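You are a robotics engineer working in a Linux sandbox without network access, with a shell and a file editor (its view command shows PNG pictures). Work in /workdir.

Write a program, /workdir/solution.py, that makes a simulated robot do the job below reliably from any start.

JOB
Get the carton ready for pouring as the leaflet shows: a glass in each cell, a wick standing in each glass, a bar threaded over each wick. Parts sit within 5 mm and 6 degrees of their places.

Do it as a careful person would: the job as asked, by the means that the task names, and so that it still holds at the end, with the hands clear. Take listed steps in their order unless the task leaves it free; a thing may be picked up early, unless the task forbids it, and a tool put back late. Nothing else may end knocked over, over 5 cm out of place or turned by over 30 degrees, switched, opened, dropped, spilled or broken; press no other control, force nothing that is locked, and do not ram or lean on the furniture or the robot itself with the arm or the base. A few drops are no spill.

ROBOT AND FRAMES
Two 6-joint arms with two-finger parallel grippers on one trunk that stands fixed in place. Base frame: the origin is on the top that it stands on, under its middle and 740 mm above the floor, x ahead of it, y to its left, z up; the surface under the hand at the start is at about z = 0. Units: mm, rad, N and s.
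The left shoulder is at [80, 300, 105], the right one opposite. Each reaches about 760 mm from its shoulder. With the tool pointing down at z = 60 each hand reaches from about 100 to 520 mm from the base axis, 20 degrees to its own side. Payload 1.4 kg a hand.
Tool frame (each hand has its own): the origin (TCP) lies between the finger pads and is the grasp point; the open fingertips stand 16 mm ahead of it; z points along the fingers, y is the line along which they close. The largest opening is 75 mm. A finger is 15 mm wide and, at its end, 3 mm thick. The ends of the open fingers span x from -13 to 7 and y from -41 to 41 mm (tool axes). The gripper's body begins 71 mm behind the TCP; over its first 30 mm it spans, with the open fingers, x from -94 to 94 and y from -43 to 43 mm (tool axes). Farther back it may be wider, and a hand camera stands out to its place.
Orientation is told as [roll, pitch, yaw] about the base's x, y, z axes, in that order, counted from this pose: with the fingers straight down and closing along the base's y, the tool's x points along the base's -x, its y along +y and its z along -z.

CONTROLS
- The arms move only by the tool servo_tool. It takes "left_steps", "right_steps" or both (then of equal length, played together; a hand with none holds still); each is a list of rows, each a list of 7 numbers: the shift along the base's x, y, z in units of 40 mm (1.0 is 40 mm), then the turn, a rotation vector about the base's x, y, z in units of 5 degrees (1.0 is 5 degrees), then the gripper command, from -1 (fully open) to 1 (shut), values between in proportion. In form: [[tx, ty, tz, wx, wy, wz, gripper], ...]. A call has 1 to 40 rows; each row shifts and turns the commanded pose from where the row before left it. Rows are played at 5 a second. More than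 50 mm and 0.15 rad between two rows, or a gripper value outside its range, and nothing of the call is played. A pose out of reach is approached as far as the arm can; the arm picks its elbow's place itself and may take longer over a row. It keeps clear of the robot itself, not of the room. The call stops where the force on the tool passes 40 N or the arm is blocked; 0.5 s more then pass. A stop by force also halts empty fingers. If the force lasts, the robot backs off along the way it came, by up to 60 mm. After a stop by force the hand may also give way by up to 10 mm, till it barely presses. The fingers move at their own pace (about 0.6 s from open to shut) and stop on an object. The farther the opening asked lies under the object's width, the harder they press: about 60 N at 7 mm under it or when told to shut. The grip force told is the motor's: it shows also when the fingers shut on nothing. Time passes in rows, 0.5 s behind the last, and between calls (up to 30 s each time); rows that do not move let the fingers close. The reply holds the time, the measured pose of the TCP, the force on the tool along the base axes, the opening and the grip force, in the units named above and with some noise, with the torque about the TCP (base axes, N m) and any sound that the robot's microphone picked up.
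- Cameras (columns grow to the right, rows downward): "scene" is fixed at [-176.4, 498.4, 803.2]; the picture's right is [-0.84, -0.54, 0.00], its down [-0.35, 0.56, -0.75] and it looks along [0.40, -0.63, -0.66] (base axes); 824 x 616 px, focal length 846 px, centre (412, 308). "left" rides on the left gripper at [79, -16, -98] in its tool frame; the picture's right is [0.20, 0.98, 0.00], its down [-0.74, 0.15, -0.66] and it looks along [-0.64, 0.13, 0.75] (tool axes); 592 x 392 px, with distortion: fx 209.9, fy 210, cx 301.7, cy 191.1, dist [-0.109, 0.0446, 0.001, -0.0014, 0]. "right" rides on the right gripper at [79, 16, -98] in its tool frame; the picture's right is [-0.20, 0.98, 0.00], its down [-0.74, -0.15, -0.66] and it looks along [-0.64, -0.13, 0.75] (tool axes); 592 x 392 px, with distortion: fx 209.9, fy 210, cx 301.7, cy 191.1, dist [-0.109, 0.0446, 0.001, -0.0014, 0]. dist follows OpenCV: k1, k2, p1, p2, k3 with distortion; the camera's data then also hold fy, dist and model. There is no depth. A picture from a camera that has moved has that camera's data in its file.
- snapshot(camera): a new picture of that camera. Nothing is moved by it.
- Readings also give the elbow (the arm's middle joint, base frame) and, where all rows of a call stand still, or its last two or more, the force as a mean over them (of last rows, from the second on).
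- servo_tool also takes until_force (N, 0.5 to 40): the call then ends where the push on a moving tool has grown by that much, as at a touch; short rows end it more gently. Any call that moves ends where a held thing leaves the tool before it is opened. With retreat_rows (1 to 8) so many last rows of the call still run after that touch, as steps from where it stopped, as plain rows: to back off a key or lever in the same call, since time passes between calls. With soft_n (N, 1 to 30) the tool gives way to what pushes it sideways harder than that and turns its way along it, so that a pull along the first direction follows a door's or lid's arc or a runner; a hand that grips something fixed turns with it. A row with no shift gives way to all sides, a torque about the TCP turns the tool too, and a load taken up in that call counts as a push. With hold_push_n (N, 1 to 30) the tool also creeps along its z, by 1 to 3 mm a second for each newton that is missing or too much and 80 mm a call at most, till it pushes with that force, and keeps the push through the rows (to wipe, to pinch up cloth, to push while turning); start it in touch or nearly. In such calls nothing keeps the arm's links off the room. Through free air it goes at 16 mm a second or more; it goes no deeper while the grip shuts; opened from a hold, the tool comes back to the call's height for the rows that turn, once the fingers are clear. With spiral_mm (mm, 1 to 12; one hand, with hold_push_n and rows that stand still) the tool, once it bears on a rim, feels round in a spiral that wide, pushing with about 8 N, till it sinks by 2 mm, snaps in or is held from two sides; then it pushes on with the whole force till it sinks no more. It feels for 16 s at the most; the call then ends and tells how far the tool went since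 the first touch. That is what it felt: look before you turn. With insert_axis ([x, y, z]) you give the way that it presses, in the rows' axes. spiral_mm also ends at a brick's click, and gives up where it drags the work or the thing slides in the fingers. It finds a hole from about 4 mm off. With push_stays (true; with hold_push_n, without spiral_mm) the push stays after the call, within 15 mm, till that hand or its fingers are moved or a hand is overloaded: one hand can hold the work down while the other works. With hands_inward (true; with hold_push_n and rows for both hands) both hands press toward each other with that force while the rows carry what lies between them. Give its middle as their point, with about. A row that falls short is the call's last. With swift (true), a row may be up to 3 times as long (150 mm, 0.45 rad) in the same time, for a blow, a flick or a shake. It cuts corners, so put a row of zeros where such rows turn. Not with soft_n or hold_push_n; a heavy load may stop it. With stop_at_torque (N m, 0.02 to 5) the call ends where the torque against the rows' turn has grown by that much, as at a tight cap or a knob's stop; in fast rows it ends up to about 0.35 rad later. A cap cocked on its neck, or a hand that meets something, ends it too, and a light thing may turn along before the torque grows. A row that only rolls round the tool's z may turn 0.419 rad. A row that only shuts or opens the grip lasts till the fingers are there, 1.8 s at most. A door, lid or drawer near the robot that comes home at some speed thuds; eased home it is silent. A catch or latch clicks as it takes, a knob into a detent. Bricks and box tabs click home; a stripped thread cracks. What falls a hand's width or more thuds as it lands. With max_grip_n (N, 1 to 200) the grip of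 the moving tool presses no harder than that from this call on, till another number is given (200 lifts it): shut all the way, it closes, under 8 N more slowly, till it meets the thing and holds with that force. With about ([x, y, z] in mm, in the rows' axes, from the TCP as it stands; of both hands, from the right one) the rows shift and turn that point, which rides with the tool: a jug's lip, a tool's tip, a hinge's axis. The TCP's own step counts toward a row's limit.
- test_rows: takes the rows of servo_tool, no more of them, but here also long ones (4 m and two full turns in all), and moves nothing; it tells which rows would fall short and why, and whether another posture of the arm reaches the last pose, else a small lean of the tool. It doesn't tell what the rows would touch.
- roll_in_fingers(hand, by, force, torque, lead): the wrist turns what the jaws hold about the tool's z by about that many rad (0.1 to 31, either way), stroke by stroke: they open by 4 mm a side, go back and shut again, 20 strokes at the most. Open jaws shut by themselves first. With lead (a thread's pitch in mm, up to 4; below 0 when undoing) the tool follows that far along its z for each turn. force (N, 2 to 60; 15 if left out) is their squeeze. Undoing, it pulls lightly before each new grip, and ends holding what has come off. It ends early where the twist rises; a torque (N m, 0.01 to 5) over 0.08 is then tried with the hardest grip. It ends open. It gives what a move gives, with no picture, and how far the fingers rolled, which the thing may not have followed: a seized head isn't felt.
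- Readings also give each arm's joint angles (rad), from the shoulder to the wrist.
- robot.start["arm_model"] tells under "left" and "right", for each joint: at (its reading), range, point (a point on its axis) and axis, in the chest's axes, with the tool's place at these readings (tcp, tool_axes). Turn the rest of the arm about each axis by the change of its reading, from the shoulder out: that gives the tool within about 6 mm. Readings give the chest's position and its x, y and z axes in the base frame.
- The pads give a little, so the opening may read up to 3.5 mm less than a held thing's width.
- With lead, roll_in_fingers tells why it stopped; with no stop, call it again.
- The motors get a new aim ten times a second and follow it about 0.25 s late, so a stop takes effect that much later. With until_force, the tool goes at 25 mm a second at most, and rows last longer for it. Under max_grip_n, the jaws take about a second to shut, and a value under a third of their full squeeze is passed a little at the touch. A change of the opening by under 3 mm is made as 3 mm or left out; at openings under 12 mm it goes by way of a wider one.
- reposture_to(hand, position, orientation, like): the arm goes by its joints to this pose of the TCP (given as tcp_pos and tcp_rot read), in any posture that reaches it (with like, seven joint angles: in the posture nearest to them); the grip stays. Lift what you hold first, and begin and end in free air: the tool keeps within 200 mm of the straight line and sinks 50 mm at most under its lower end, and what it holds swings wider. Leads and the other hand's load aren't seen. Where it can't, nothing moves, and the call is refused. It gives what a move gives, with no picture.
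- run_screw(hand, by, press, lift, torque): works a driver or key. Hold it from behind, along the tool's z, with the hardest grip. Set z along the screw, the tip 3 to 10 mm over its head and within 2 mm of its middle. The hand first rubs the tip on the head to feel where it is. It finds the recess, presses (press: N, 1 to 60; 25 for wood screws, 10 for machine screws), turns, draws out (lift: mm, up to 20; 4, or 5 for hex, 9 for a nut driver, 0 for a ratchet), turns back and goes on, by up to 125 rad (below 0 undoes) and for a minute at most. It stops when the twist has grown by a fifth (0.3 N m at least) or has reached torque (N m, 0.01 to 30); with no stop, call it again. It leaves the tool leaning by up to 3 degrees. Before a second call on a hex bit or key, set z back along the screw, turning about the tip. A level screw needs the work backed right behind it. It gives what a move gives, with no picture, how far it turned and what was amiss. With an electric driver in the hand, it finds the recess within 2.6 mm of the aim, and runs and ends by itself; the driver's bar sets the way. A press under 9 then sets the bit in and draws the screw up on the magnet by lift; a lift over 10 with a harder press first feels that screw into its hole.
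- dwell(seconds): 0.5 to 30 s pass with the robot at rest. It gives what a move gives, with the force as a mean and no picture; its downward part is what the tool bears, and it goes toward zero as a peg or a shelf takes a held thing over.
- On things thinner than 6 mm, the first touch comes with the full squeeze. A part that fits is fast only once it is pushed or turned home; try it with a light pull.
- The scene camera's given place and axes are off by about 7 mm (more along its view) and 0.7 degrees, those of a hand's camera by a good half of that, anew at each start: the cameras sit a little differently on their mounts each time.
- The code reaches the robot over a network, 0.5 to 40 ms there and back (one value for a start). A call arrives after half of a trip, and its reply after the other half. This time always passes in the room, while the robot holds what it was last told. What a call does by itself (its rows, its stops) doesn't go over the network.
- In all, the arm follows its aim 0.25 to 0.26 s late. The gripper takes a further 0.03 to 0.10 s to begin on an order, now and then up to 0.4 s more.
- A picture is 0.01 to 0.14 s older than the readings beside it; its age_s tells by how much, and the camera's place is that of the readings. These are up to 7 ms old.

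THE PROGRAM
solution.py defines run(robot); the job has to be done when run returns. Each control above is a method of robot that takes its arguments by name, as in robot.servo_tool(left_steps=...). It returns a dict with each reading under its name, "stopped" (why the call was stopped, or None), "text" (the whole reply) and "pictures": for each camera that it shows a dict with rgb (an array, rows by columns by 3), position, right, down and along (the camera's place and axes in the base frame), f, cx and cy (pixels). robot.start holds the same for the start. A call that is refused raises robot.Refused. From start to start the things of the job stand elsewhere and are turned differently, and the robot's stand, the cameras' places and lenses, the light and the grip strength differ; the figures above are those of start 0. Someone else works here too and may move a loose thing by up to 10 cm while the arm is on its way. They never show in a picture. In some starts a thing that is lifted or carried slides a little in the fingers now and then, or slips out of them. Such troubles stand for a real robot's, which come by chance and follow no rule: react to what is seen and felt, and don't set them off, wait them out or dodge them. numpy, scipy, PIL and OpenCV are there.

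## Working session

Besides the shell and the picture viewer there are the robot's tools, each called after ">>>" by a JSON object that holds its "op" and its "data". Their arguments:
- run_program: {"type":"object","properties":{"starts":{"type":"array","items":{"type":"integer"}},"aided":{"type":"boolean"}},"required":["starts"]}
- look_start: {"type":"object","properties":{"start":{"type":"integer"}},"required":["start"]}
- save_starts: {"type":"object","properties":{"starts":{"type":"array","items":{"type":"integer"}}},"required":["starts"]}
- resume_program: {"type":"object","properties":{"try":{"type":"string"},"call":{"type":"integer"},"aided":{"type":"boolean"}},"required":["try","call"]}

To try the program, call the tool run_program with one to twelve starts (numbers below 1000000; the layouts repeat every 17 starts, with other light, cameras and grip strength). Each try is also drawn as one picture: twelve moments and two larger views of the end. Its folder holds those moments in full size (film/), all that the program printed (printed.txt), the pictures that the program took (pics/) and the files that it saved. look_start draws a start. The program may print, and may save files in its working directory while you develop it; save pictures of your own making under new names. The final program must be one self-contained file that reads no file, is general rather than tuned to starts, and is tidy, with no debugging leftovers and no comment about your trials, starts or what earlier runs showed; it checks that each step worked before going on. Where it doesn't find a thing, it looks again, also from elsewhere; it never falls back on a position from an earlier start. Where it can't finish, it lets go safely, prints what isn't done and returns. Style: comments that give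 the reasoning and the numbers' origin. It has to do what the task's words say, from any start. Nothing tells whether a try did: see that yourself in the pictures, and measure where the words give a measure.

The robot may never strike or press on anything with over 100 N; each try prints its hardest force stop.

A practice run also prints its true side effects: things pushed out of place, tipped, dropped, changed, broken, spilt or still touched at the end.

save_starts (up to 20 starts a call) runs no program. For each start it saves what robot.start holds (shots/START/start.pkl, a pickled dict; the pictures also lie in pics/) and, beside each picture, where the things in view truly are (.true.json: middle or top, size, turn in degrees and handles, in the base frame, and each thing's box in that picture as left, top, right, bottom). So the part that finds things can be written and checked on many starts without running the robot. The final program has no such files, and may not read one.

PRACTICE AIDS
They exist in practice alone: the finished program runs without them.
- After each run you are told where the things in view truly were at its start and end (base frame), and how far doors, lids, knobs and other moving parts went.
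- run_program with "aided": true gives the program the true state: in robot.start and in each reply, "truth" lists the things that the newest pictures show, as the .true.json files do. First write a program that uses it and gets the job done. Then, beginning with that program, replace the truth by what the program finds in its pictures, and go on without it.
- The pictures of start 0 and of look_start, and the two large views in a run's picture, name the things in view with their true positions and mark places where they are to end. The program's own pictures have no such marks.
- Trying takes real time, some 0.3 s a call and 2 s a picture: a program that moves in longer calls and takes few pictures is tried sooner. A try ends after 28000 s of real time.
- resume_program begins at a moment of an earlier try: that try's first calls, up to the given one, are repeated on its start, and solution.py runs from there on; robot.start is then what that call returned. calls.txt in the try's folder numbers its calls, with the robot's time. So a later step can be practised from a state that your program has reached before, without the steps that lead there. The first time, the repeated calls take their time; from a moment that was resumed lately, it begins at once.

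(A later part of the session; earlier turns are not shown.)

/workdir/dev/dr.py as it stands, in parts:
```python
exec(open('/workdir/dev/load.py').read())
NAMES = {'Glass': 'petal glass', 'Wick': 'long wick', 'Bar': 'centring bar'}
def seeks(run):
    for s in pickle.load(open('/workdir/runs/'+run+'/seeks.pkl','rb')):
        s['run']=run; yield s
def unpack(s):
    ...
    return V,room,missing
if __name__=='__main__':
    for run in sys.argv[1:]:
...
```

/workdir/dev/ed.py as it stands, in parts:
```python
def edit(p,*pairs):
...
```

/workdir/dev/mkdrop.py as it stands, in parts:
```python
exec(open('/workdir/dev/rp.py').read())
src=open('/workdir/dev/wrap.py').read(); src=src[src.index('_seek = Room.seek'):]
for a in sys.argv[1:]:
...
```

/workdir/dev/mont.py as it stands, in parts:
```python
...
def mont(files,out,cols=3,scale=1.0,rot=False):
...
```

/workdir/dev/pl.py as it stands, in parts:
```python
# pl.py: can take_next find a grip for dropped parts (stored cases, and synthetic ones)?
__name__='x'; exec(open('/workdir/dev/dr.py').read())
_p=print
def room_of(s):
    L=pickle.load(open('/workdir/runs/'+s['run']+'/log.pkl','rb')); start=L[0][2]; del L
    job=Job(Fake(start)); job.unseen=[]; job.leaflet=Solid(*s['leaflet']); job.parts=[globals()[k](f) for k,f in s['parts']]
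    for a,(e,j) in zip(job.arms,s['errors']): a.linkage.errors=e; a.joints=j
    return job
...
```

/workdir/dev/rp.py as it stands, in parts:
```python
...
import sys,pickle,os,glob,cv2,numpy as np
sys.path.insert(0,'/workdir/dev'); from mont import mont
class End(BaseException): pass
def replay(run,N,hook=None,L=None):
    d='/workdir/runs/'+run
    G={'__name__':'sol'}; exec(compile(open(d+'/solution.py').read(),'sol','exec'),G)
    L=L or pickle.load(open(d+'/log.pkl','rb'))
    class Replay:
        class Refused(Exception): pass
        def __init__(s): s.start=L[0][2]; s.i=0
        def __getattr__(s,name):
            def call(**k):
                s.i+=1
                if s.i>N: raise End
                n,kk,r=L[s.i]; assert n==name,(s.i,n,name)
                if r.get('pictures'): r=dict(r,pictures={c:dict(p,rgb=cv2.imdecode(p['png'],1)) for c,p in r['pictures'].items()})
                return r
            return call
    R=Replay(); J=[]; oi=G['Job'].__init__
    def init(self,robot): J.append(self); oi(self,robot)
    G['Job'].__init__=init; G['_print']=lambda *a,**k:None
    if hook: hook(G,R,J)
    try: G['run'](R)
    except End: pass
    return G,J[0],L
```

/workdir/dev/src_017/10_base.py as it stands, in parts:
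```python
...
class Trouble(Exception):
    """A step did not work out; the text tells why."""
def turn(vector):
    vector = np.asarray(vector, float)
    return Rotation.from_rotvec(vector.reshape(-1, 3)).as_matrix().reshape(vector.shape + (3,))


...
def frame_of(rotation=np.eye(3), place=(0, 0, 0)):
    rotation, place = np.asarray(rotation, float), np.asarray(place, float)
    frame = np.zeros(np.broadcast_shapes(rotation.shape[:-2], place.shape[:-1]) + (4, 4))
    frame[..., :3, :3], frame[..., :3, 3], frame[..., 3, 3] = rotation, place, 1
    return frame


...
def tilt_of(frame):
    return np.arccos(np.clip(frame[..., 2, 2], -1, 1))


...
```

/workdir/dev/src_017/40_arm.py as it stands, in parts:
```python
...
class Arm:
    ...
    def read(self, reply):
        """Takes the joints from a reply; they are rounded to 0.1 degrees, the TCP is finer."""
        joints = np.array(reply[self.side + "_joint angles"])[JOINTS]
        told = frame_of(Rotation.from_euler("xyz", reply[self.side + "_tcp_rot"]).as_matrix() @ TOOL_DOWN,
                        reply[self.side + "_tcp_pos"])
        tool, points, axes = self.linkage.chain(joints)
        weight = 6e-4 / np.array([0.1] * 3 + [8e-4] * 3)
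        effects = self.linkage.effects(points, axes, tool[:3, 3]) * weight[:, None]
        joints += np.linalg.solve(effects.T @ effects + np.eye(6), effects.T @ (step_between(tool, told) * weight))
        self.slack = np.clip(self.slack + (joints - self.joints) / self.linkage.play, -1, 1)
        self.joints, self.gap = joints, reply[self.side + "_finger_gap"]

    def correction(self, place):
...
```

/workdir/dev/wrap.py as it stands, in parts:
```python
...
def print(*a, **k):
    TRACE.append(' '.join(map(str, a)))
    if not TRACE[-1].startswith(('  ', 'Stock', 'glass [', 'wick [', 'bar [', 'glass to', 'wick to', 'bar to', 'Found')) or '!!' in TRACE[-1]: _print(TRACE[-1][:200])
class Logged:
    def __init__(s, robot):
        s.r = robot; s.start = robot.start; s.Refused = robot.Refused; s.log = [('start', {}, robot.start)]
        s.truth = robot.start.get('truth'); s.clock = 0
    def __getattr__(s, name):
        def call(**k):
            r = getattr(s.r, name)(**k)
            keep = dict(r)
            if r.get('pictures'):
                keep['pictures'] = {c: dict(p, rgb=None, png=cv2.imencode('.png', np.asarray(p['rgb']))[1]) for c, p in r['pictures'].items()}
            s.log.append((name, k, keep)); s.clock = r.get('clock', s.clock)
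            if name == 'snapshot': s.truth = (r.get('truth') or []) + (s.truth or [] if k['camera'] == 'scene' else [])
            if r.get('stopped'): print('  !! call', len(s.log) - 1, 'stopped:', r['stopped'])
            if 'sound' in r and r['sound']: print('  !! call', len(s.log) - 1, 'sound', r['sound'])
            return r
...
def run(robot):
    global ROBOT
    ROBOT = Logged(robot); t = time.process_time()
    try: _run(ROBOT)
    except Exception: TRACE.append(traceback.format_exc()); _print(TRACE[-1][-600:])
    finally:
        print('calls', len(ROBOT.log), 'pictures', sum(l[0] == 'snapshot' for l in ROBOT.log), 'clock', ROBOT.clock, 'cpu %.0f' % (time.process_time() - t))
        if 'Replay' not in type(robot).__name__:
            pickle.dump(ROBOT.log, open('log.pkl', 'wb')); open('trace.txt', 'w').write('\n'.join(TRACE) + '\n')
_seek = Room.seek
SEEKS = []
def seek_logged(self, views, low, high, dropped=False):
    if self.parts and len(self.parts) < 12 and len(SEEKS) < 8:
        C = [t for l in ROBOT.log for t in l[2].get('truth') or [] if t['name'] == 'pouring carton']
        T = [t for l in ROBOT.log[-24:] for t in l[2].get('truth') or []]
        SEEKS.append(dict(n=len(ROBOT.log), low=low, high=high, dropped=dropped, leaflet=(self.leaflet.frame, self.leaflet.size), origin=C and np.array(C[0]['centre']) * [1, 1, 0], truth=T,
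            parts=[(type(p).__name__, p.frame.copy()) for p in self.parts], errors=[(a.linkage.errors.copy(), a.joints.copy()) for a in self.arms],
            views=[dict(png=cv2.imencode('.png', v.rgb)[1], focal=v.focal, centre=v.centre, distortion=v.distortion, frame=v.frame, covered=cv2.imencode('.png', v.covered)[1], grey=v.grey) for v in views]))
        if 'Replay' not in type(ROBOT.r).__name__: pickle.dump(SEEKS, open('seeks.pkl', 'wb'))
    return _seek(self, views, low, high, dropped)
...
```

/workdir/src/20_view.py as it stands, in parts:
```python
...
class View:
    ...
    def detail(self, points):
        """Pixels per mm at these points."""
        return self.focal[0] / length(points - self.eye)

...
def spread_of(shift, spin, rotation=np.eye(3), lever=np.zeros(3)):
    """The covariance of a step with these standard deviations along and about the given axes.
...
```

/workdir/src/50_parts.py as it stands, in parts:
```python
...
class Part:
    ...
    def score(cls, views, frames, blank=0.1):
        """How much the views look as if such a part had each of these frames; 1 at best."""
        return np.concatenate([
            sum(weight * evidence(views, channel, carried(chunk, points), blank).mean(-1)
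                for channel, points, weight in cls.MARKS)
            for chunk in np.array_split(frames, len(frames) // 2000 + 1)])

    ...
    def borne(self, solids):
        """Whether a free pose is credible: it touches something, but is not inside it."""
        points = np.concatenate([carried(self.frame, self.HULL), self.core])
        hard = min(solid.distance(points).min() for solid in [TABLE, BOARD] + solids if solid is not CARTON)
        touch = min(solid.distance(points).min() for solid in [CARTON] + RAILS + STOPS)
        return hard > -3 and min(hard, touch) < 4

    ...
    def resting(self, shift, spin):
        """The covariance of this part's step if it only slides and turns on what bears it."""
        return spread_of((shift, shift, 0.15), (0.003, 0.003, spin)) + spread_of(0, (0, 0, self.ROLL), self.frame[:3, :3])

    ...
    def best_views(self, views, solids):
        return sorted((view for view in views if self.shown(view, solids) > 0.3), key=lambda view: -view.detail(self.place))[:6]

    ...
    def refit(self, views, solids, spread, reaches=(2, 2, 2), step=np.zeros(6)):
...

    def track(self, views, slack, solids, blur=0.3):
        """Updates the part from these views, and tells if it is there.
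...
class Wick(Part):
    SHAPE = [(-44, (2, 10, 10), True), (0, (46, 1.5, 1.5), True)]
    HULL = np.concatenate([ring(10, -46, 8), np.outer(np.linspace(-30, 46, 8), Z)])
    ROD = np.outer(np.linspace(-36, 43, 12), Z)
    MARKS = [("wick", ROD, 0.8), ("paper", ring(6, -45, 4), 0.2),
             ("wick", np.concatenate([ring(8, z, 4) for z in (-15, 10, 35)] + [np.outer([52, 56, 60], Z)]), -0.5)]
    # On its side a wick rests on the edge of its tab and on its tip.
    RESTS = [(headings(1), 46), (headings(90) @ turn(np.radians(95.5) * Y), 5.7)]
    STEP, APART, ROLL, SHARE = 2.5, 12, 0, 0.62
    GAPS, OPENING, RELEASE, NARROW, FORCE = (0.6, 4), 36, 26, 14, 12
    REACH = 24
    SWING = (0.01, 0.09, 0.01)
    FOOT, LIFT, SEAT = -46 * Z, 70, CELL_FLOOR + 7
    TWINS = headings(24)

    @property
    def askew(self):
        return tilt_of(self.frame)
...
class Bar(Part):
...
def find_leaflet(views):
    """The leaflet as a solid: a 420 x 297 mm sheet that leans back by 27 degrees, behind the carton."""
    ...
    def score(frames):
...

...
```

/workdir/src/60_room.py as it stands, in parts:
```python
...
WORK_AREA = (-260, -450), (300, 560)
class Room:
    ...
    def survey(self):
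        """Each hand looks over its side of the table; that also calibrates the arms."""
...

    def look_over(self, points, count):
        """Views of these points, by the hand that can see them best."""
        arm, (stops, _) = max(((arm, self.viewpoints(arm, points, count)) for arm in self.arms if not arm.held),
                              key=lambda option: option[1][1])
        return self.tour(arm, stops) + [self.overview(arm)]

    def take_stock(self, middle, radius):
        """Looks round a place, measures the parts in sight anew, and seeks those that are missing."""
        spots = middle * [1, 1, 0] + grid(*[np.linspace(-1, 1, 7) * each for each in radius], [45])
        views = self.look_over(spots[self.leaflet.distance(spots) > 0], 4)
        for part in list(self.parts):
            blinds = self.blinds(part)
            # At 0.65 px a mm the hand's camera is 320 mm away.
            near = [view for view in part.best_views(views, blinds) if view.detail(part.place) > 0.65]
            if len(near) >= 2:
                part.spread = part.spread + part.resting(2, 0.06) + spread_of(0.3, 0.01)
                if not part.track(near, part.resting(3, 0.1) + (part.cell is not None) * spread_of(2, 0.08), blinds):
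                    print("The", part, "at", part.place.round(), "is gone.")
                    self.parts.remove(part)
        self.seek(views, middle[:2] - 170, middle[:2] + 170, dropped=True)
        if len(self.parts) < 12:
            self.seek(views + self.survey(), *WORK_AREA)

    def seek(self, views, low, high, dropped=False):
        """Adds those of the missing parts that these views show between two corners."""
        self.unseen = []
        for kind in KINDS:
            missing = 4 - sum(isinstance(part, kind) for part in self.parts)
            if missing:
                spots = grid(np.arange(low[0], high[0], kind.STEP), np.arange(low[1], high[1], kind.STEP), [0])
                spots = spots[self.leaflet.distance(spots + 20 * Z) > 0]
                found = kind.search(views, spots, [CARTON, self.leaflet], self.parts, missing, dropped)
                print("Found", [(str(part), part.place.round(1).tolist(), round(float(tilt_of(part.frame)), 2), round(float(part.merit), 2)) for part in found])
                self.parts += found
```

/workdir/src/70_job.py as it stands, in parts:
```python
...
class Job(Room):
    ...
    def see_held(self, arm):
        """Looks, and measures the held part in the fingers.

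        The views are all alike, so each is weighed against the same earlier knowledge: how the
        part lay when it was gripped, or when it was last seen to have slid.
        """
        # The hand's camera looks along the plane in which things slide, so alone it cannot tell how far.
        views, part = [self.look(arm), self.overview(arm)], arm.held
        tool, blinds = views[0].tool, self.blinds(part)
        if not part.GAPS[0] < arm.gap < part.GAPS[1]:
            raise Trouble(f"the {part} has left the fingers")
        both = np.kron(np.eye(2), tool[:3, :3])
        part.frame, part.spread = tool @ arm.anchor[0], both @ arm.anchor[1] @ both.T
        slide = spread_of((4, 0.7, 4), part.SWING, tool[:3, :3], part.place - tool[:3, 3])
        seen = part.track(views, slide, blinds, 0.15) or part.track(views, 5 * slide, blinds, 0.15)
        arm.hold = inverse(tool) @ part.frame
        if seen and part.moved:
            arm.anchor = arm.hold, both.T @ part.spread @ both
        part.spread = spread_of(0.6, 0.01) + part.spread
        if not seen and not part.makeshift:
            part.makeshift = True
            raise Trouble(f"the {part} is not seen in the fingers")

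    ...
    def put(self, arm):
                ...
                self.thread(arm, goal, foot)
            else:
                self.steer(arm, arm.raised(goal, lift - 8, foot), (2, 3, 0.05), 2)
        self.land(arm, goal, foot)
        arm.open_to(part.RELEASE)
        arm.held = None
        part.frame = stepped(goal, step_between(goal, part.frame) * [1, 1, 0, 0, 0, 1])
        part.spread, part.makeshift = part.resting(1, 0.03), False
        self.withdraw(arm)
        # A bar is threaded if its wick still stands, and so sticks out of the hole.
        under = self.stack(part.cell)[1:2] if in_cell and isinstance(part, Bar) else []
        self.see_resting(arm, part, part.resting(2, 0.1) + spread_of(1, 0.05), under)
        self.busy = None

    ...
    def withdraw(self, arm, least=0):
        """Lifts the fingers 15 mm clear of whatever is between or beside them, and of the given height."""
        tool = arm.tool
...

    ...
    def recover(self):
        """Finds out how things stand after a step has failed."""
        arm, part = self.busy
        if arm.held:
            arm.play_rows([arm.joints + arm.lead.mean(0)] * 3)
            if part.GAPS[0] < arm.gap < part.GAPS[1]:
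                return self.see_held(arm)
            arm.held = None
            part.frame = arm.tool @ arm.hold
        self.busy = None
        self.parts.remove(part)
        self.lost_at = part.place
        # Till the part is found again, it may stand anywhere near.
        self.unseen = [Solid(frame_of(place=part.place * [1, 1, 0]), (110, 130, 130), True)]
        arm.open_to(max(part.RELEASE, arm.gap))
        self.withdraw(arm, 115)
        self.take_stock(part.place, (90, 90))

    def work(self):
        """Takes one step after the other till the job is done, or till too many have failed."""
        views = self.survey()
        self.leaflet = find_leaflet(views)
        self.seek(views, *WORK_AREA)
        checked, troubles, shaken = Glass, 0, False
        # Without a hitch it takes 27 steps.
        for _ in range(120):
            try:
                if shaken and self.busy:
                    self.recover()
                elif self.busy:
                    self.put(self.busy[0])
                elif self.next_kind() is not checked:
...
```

```bash
cd /workdir && cat > /tmp/t.py <<'E'
import pickle,numpy as np,re,glob
for run in sorted(glob.glob('runs/01[78]_*'))+['runs/020_start73']:
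    L=pickle.load(open(run+'/log.pkl','rb')); R={}
    for nm,k,r in L:
        if nm!='servo_tool': continue
        for side in ('left','right'):
            if side+'_steps' in k and k[side+'_steps'][-1][6]==1:
                g,f=r[side+'_finger_gap'],r[side+'_grip_force']; R.setdefault('G' if g>40 else 'B' if g>19 else 'W' if g<4 else '?',[]).append((g,f))
    print(run[5:],{k:(np.min(v,0).tolist(),np.percentile(v,10,axis=0).round(1).tolist()[1]) for k,v in R.items()})
E
python3 /tmp/t.py
```

```text
017_start38 {'G': ([47.4, 20.1], 20.6), 'W': ([1.3, 12.0], 12.2), 'B': ([23.7, 16.2], 16.4)}
017_start44 {'G': ([48.5, 20.7], 21.0), 'W': ([1.5, 11.6], 12.7), 'B': ([23.7, 15.9], 16.5)}
017_start45 {'G': ([47.3, 20.1], 20.8), 'W': ([1.4, 11.9], 12.7), 'B': ([23.7, 16.1], 16.4)}
017_start47 {'G': ([47.3, 20.1], 20.7), 'W': ([1.4, 11.8], 12.1), 'B': ([23.6, 16.7], 17.0)}
017_start50 {'G': ([47.4, 20.6], 20.9), 'W': ([1.4, 8.7], 9.5), 'B': ([23.6, 14.6], 15.2)}
017_start52 {'G': ([47.3, 20.3], 21.4), 'W': ([1.4, 11.8], 12.3), 'B': ([23.7, 11.1], 11.6)}
018_start51 {'G': ([48.6, 22.0], 22.4), 'W': ([1.1, 12.1], 12.6), 'B': ([23.9, 11.4], 11.6)}
018_start53 {'G': ([47.4, 20.6], 20.8), 'W': ([1.6, 11.0], 11.4), 'B': ([23.7, 14.7], 15.1)}
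018_start56 {'G': ([49.0, 20.8], 21.0), 'W': ([1.3, 12.4], 13.0), 'B': ([23.7, 14.9], 15.4)}
018_start57 {'G': ([47.5, 21.8], 21.9), 'W': ([1.3, 12.0], 13.0), 'B': ([23.8, 15.5], 15.6)}
018_start58 {'G': ([47.4, 20.1], 21.6), 'W': ([1.3, 11.8], 12.2), 'B': ([23.7, 16.4], 16.8)}
018_start60 {'G': ([47.5, 20.3], 20.6), 'W': ([1.3, 11.9], 12.1), 'B': ([23.7, 15.5], 16.0)}
020_start73 {'G': ([47.6, 20.2], 20.6), 'W': ([0.0, 0.0], 0.2), 'B': ([23.5, 13.7], 15.6)}
```

```bash
cd /workdir && python3 - <<'E'
exec(open('dev/ed.py').read())
edit('src/40_arm.py',
 ('''        self.joints, self.gap = joints, reply[self.side + "_finger_gap"]
''','''        self.joints, self.gap, self.squeeze = joints, reply[self.side + "_finger_gap"], reply[self.side + "_grip_force"]

    def holds(self, part):
        """Whether the fingers press on such a part; empty ones may stick a wick's width apart."""
        return part.GAPS[0] < self.gap < part.GAPS[1] and self.squeeze > 3
'''))
edit('src/50_parts.py',('(0.6, 4), 36','(0.4, 4), 36'))
edit('src/70_job.py',
 ('''        if not part.GAPS[0] < arm.gap < part.GAPS[1]:
            raise Trouble(f"the {part} has left''','''        if not arm.holds(part):
            raise Trouble(f"the {part} has left'''),
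 ('''        if not part.GAPS[0] < arm.gap < part.GAPS[1]:
            raise Trouble(f"the fingers missed''','''        if not arm.holds(part):
            raise Trouble(f"the fingers missed'''),
 ('''            if part.GAPS[0] < arm.gap < part.GAPS[1]:
''','''            if arm.holds(part):
'''),
 ('''        self.withdraw(arm)
        # A bar is threaded''','''        if tilt_of(goal) > 0.001:
            # It may roll or topple now, so it is sought afresh.
            return self.recover()
        self.withdraw(arm)
        # A bar is threaded'''),
 ('''        views = self.survey()
        self.leaflet = find_leaflet(views)
        self.seek(views, *WORK_AREA)
        checked''','''        self.explore()
        checked'''))
edit('src/60_room.py',
 ('''    def look_over(''','''    def explore(self):
        views = self.survey()
        self.leaflet = find_leaflet(views)
        self.seek(views, *WORK_AREA)

    def look_over('''),
 (('''        for part in list(self.parts):''','''    def seek('''),'''        known, area = list(self.parts), (middle[:2] - 170, middle[:2] + 170)
        # What is missing is sought first, as it may hide the others.
        self.seek(views, *area, dropped=True)
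        gone = [part for part in known if not self.check(part, views)]
        if gone:
            self.parts = [part for part in self.parts if part not in gone]
            self.seek(views, *area, dropped=True)
        if len(self.parts) < 12:
            self.seek(views + self.survey(), *WORK_AREA)

    def check(self, part, views):
        """Measures a part anew if two of the views are near enough; tells if it may still be there."""
        blinds = self.blinds(part)
        # At 0.65 px a mm the hand's camera is 320 mm away.
        near = [view for view in part.best_views(views, blinds) if view.detail(part.place) > 0.65]
        if len(near) < 2:
            return True
        part.spread = part.spread + part.resting(2, 0.06) + spread_of(0.3, 0.01)
        return part.track(near, part.resting(3, 0.1) + (part.cell is not None) * spread_of(2, 0.08), blinds)

'''))
edit('dev/wrap.py',
 ('''            s.log.append((name, k, keep)); s.clock''','''            if s.file: pickle.dump((name, k, keep), s.file); s.file.flush()
            s.log.append((name, k, dict(keep, pictures=None))); s.clock'''),
 ('''        s.truth = robot.start.get('truth'); s.clock = 0
''','''        s.truth = robot.start.get('truth'); s.clock = 0
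        s.file = 'Replay' not in type(robot).__name__ and open('log.pkl', 'wb')
        if s.file: pickle.dump(s.log[0], s.file)
'''),
 ("pickle.dump(ROBOT.log, open('log.pkl', 'wb')); open(","open("),
 ("if 'Replay' not in type(ROBOT.r).__name__: pickle.dump(SEEKS, open('seeks.pkl', 'wb'))","if ROBOT.file:\n            with open('seeks.pkl', 'ab') as f: pickle.dump([SEEKS[-1]], f)\n            SEEKS[-1] = None"),
 ("len(SEEKS) < 8","len(SEEKS) < 12"))
open('dev/mont.py','a').write('')
s=open('dev/mont.py').read().replace("if __name__","""def loadlog(path):
    import pickle
    f=open(path,'rb'); L=[]
    while True:
        try: x=pickle.load(f)
        except (EOFError,pickle.UnpicklingError): return L
        L+=x if isinstance(x,list) else [x]
if __name__""")
open('dev/mont.py','w').write(s)
edit('dev/rp.py',("from mont import mont","from mont import mont,loadlog"),("pickle.load(open(d+'/log.pkl','rb'))","loadlog(d+'/log.pkl')"))
edit('dev/load.py',("from mont import mont","from mont import mont,loadlog"))
edit('dev/dr.py',("pickle.load(open('/workdir/runs/'+run+'/seeks.pkl','rb'))","loadlog('/workdir/runs/'+run+'/seeks.pkl')"))
edit('dev/pl.py',("pickle.load(open('/workdir/runs/'+s['run']+'/log.pkl','rb'))","loadlog('/workdir/runs/'+s['run']+'/log.pkl')"))
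E
cat > /tmp/t.py <<'E'
__name__='x'; exec(open('/workdir/dev/dr.py').read())
IM=[]
for run in sys.argv[1:]:
  for s in seeks(run):
    if sum(k=='Wick' for k,f in s['parts'])==4 or not s['dropped']: continue
    V,room,missing=unpack(s); n=len(room.parts); print('==',run,s['n'],missing); room.seek(V,s['low'],s['high'],True)
    for p in room.parts[n:]:
        if not isinstance(p,Wick): continue
        sol=room.blinds(p)+[room.leaflet]; vs=p.best_views(V,sol)
        for flip in (0,1):
            q=Wick(p.frame@frame_of(turn(flip*np.pi*X))); 
            f=max((Wick(q.frame@frame_of(place=d*Z)).refit(vs,sol,spread_of(3,.05),(4,3,2,2)) for d in (-8,-4,0,4,8)),key=lambda f:f.merit); q.frame=f.frame
            print('    flip',flip,q.place,'tilt %.0f merit %.2f share %.2f score %.2f borne %s'%(np.degrees(tilt_of(q.frame)),f.merit,f.share,q.score(V,q.frame[None])[0],q.borne(sol)))
E
export OMP_NUM_THREADS=1; python3 /tmp/t.py 019_start63 019_start69 019_start70 020_start63 020_start68 > /tmp/o1.txt & python3 /tmp/t.py  020_start69 020_start70 020_start73 > /tmp/o2.txt; wait; cat /tmp/o1.txt /tmp/o2.txt
```

```text
== 019_start63 262 {'Wick': (array([ -26., -120.,   56.]), 34, -72.0)}
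Found [('wick', [-26.8, -120.5, 56.3], 0.59, 0.53)]
    flip 0 [ -26.8 -120.5   56.3] tilt 34 merit 0.69 share 0.96 score 0.66 borne True
    flip 1 [ -21.8 -118.6   63.6] tilt 146 merit 0.57 share 0.96 score 0.65 borne True
== 019_start69 291 {'Wick': (array([ 66., -44.,  22.]), 100, -71.0)}
Found [('wick', [65.6, -43.8, 23.1], 1.77, 0.49)]
    flip 0 [ 64.8 -44.7  23.3] tilt 101 merit 0.69 share 1.00 score 0.58 borne True
    flip 1 [ 70.3 -37.4  21.8] tilt 79 merit 0.45 share 0.97 score 0.55 borne False
== 019_start70 275 {'Wick': (array([   3., -149.,   18.]), 95, -94.0)}
Found [('wick', [2.5, -149.0, 18.8], 1.67, 0.53)]
    flip 0 [   2.1 -148.9   19.2] tilt 96 merit 0.66 share 0.99 score 0.53 borne True
    flip 1 [   9.7 -149.2   18.8] tilt 86 merit 0.51 share 0.92 score 0.53 borne False
== 020_start63 343 {'Wick': (array([ -45., -113.,   59.]), 0, -69.0)}
Found [('wick', [-45.7, -113.2, 59.0], 0.0, 0.4)]
    flip 0 [ -45.6 -113.2   58.8] tilt 0 merit 0.69 share 0.82 score 0.48 borne True
    flip 1 [ -45.7 -113.2   65.3] tilt 179 merit 0.47 share 0.81 score 0.37 borne False
== 020_start63 661 {'Wick': (array([  1., -31.,  69.]), 1, -67.0), 'Bar': (array([  2., -32.,  79.]), 0, 1.0)}
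Found []
Found [('bar', [1.6, -32.6, 79.2], 0.0, 0.65)]
== 020_start68 560 {'Wick': (array([ 0., 31., 69.]), 0, -45.0), 'Bar': (array([ 1., 31., 79.]), 0, 0.0)}
Found []
Found [('bar', [0.5, 31.1, 79.2], 0.0, 0.7)]
== 020_start68 605 {'Wick': (array([ 0., 31., 69.]), 0, -45.0)}
Found []
== 020_start68 712 {'Wick': (array([ 0., 31., 69.]), 0, -45.0)}
Found [('wick', [-3.4, -91.4, 103.3], 1.94, 0.53)]
    flip 0 [ -2.7 -92.2  99.5] tilt 115 merit 0.52 share 0.94 score 0.64 borne True
    flip 1 [-10.1 -84.3 101.2] tilt 68 merit 0.47 share 0.86 score 0.55 borne True
== 020_start68 726 {'Wick': (array([ 0., 31., 69.]), 0, -45.0)}
Found [('wick', [-0.6, 31.0, 69.0], 0.0, 0.44)]
    flip 0 [-0.7 31.  69.1] tilt 0 merit 0.85 share 0.94 score 0.47 borne True
    flip 1 [-0.8 30.9 78.4] tilt 179 merit 0.50 share 0.95 score 0.40 borne True
== 020_start69 354 {'Wick': (array([  -3., -187.,   18.]), 95, 135.0)}
Found [('wick', [-3.0, -185.7, 18.9], 1.67, 0.65)]
    flip 0 [  -3.  -185.6   19.4] tilt 96 merit 0.67 share 1.00 score 0.66 borne True
    flip 1 [  -5.  -189.8   19. ] tilt 85 merit 0.53 share 0.97 score 0.61 borne False
== 020_start69 408 {'Wick': (array([ -72., -179.,   18.]), 95, 13.0)}
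Found [('wick', [-72.5, -178.1, 19.1], 1.67, 0.69)]
    flip 0 [ -72.6 -178.    19.7] tilt 96 merit 0.66 share 1.00 score 0.69 borne True
    flip 1 [ -73.6 -186.6   18.9] tilt 85 merit 0.49 share 0.94 score 0.66 borne False
== 020_start70 328 {'Wick': (array([  14., -190.,   18.]), 95, 42.0)}
Found [('wick', [14.0, -189.3, 18.9], 1.67, 0.64)]
    flip 0 [  13.8 -189.2   19.6] tilt 96 merit 0.68 share 1.00 score 0.64 borne True
    flip 1 [  17.6 -198.7   18.8] tilt 85 merit 0.51 share 0.98 score 0.62 borne False
== 020_start73 391 {'Wick': (array([151.,  -6.,  33.]), 77, -74.0)}
Found [('wick', [139.4, -8.7, 30.9], 1.8, 0.32)]
    flip 0 [149.1  -6.4  33.3] tilt 103 merit 0.54 share 0.83 score 0.57 borne False
    flip 1 [151.3  -6.   33.9] tilt 74 merit 0.53 share 0.84 score 0.41 borne True
== 020_start73 482 {'Wick': (array([  89., -107.,   18.]), 95, 163.0)}
Found [('wick', [89.0, -106.9, 19.0], 1.67, 0.67)]
    flip 0 [  88.4 -107.8   19.8] tilt 95 merit 0.69 share 1.00 score 0.72 borne True
    flip 1 [  89.1 -105.9   19.6] tilt 85 merit 0.52 share 1.00 score 0.66 borne False
```

```bash
cd /workdir; ls; ls src dev; wc -l src/*.py; cat dev/build.sh; cat dev/wrap.py; cat dev/inject.py
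```

```text
__pycache__
dev
pics
runs
shots
solution.py
src
start0
dev:
an1.py
an2.py
arm0.py
base0.py
build.sh
c1.py
c2.py
cache.py
cam.py
cap.py
crop.py
d2.py
dr.py
drops
dry.py
e1.py
e2.py
e3.py
ed.py
f1.py
f2.py
g1.py
g2.py
g3.py
g4.py
g5.py
g6.py
g7.py
g8.py
inject.py
kin.py
l1.py
l2.py
load.py
loc.py
mkdrop.py
mksurv.py
mkviews.py
mont.py
mv.py
mv2.py
p1.py
p2.py
pl.py
r1.py
r2.py
r3.py
relog.py
retrack.py
rp.py
s1.py
s2.py
s3.py
s4.py
s5.py
shot.py
sk.py
src_012
src_013
src_014
src_016
src_017
stat.py
surv
sv.py
sv1.py
sv2.py
t1.py
t2.py
t3.py
t4.py
t5.py
t6.py
t7.py
t8.py
t9.py
tb.py
tb0.py
tb1.py
tb2.py
tb3.py
tb4.py
tb5.py
trk0.py
tv.py
v1.py
wrap.py
x1.py
x2.py

src:
10_base.py
20_view.py
30_board.py
40_arm.py
50_parts.py
60_room.py
70_job.py
   153 src/10_base.py
   253 src/20_view.py
   103 src/30_board.py
   483 src/40_arm.py
   456 src/50_parts.py
   226 src/60_room.py
   405 src/70_job.py
  2079 total
#!/bin/sh
# build.sh [dev]
cd /workdir
first=1; : > solution.py
for f in src/*.py; do
  python3 - "$f" >> solution.py <<'PY'
import sys
print(open(sys.argv[1]).read().rstrip()+"\n\n")
PY
done
python3 - <<'PY'
s=open('/workdir/solution.py').read().rstrip()+"\n"; open('/workdir/solution.py','w').write(s)
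PY
[ "$1" = dev ] && cat dev/wrap.py >> solution.py
python3 -m py_compile solution.py && wc -l solution.py


# ---- development wrapper ----
import pickle, time, traceback
np.set_printoptions(precision=1, suppress=True, linewidth=200)
_run = run
TRACE = []
_print = print
def print(*a, **k):
    TRACE.append(' '.join(map(str, a)))
    if not TRACE[-1].startswith(('  ', 'Stock', 'glass [', 'wick [', 'bar [', 'glass to', 'wick to', 'bar to', 'Found')) or '!!' in TRACE[-1]: _print(TRACE[-1][:200])
class Logged:
    def __init__(s, robot):
        s.r = robot; s.start = robot.start; s.Refused = robot.Refused; s.log = [('start', {}, robot.start)]
        s.truth = robot.start.get('truth'); s.clock = 0
        s.file = 'Replay' not in type(robot).__name__ and open('log.pkl', 'wb')
        if s.file: pickle.dump(s.log[0], s.file)
    def __getattr__(s, name):
        def call(**k):
            r = getattr(s.r, name)(**k)
            keep = dict(r)
            if r.get('pictures'):
                keep['pictures'] = {c: dict(p, rgb=None, png=cv2.imencode('.png', np.asarray(p['rgb']))[1]) for c, p in r['pictures'].items()}
            if s.file: pickle.dump((name, k, keep), s.file); s.file.flush()
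            s.log.append((name, k, dict(keep, pictures=None))); s.clock = r.get('clock', s.clock)
            if name == 'snapshot': s.truth = (r.get('truth') or []) + (s.truth or [] if k['camera'] == 'scene' else [])
            if r.get('stopped'): print('  !! call', len(s.log) - 1, 'stopped:', r['stopped'])
            if 'sound' in r and r['sound']: print('  !! call', len(s.log) - 1, 'sound', r['sound'])
            return r
        return call
NAMES = {'glass': 'petal glass', 'wick': 'long wick', 'bar': 'centring bar'}
_fit = Part.track
VERBOSE = True
def fit_logged(self, view, *a, **k):
    self.merits = 0, 0
    before = self.frame.copy(); self.moved = False
    ok = _fit(self, view, *a, **k)
    if VERBOSE:
        T = [t for t in ROBOT.truth or [] if t['name'] == NAMES[str(self)]]
        C = [t for t in (ROBOT.truth or []) + (ROBOT.start.get('truth') or []) if t['name'] == 'pouring carton']
        txt = ''
        if T and C:
            P = np.array([t['centre'] for t in T]) - np.array(C[0]['centre']) * [1, 1, 0]; i = np.argmin(length(P - self.place))
            txt = 'err %s true tilt %d yaw %d' % (self.place - P[i], T[i]['tilt'], T[i]['yaw'])
        TRACE.append('    #%d %s %s %.2f (%.2f %.2f) at %s moved %s tilt %.0f yaw %.0f %s' % (len(ROBOT.log) - 1, self, ('MOVED' if self.moved else 'ok') if ok else 'LOST', self.share, *self.merits, self.place, self.place - before[:3, 3], np.degrees(tilt_of(self.frame)), np.degrees(heading_of(self.frame)), txt))
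    return ok
Part.track = fit_logged
_settle = Arm.settle
def settle_logged(self, goal, limits, point=np.zeros(3)):
    n = len(ROBOT.log); m0 = self.miss(goal, (1, 1, .01), point)[0]
    _settle(self, goal, limits, point)
    m, w = self.miss(goal, limits, point)
    TRACE.append('      settle %s calls %d from %s to %s worst %.1f' % (limits, len(ROBOT.log) - n, m0, self.miss(goal, (1, 1, .01), point)[0], w))
Arm.settle = settle_logged
def run(robot):
    global ROBOT
    ROBOT = Logged(robot); t = time.process_time()
    try: _run(ROBOT)
    except Exception: TRACE.append(traceback.format_exc()); _print(TRACE[-1][-600:])
    finally:
        print('calls', len(ROBOT.log), 'pictures', sum(l[0] == 'snapshot' for l in ROBOT.log), 'clock', ROBOT.clock, 'cpu %.0f' % (time.process_time() - t))
        if 'Replay' not in type(robot).__name__:
            open('trace.txt', 'w').write('\n'.join(TRACE) + '\n')
_seek = Room.seek
SEEKS = []
def seek_logged(self, views, low, high, dropped=False):
    if self.parts and len(self.parts) < 12 and len(SEEKS) < 12:
        C = [t for l in ROBOT.log for t in l[2].get('truth') or [] if t['name'] == 'pouring carton']
        T = [t for l in ROBOT.log[-24:] for t in l[2].get('truth') or []]
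        SEEKS.append(dict(n=len(ROBOT.log), low=low, high=high, dropped=dropped, leaflet=(self.leaflet.frame, self.leaflet.size), origin=C and np.array(C[0]['centre']) * [1, 1, 0], truth=T,
            parts=[(type(p).__name__, p.frame.copy()) for p in self.parts], errors=[(a.linkage.errors.copy(), a.joints.copy()) for a in self.arms],
            views=[dict(png=cv2.imencode('.png', v.rgb)[1], focal=v.focal, centre=v.centre, distortion=v.distortion, frame=v.frame, covered=cv2.imencode('.png', v.covered)[1], grey=v.grey) for v in views]))
        if ROBOT.file:
            with open('seeks.pkl', 'ab') as f: pickle.dump([SEEKS[-1]], f)
            SEEKS[-1] = None
    return _seek(self, views, low, high, dropped)
Room.seek = seek_logged

# ---- development: lets parts go in mid-air, to test the recovery ----
_play = Arm.play_rows
DROPS = {'glass': 1, 'wick': 1, 'bar': 2}; RNG = []
def play_dropping(self, commands):
    if not RNG: RNG.append(np.random.default_rng(int(abs(np.array(ROBOT.start['pictures']['scene']['position']).sum()) * 1000)))
    if self.held and DROPS[str(self.held)] and len(commands) > 5 and np.ptp(np.array(commands), axis=0).max() > 0.03:
        k = RNG[0].geometric(1 / 50)
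        if k < len(commands):
            DROPS[str(self.held)] -= 1
            _play(self, commands[:k + 1])
            g = float(np.clip(1 - 2 * (self.gap + 12) / WIDEST, -1, 1))
            print('!! call', len(ROBOT.log), 'dropping', self.held, (self.tool @ self.hold)[:3, 3].round())
            self.send([[0] * 6 + [g]] * 4); self.send([[0] * 6 + [1]] * 8)
            raise Trouble('injected drop')
    return _play(self, commands)
Arm.play_rows = play_dropping
```

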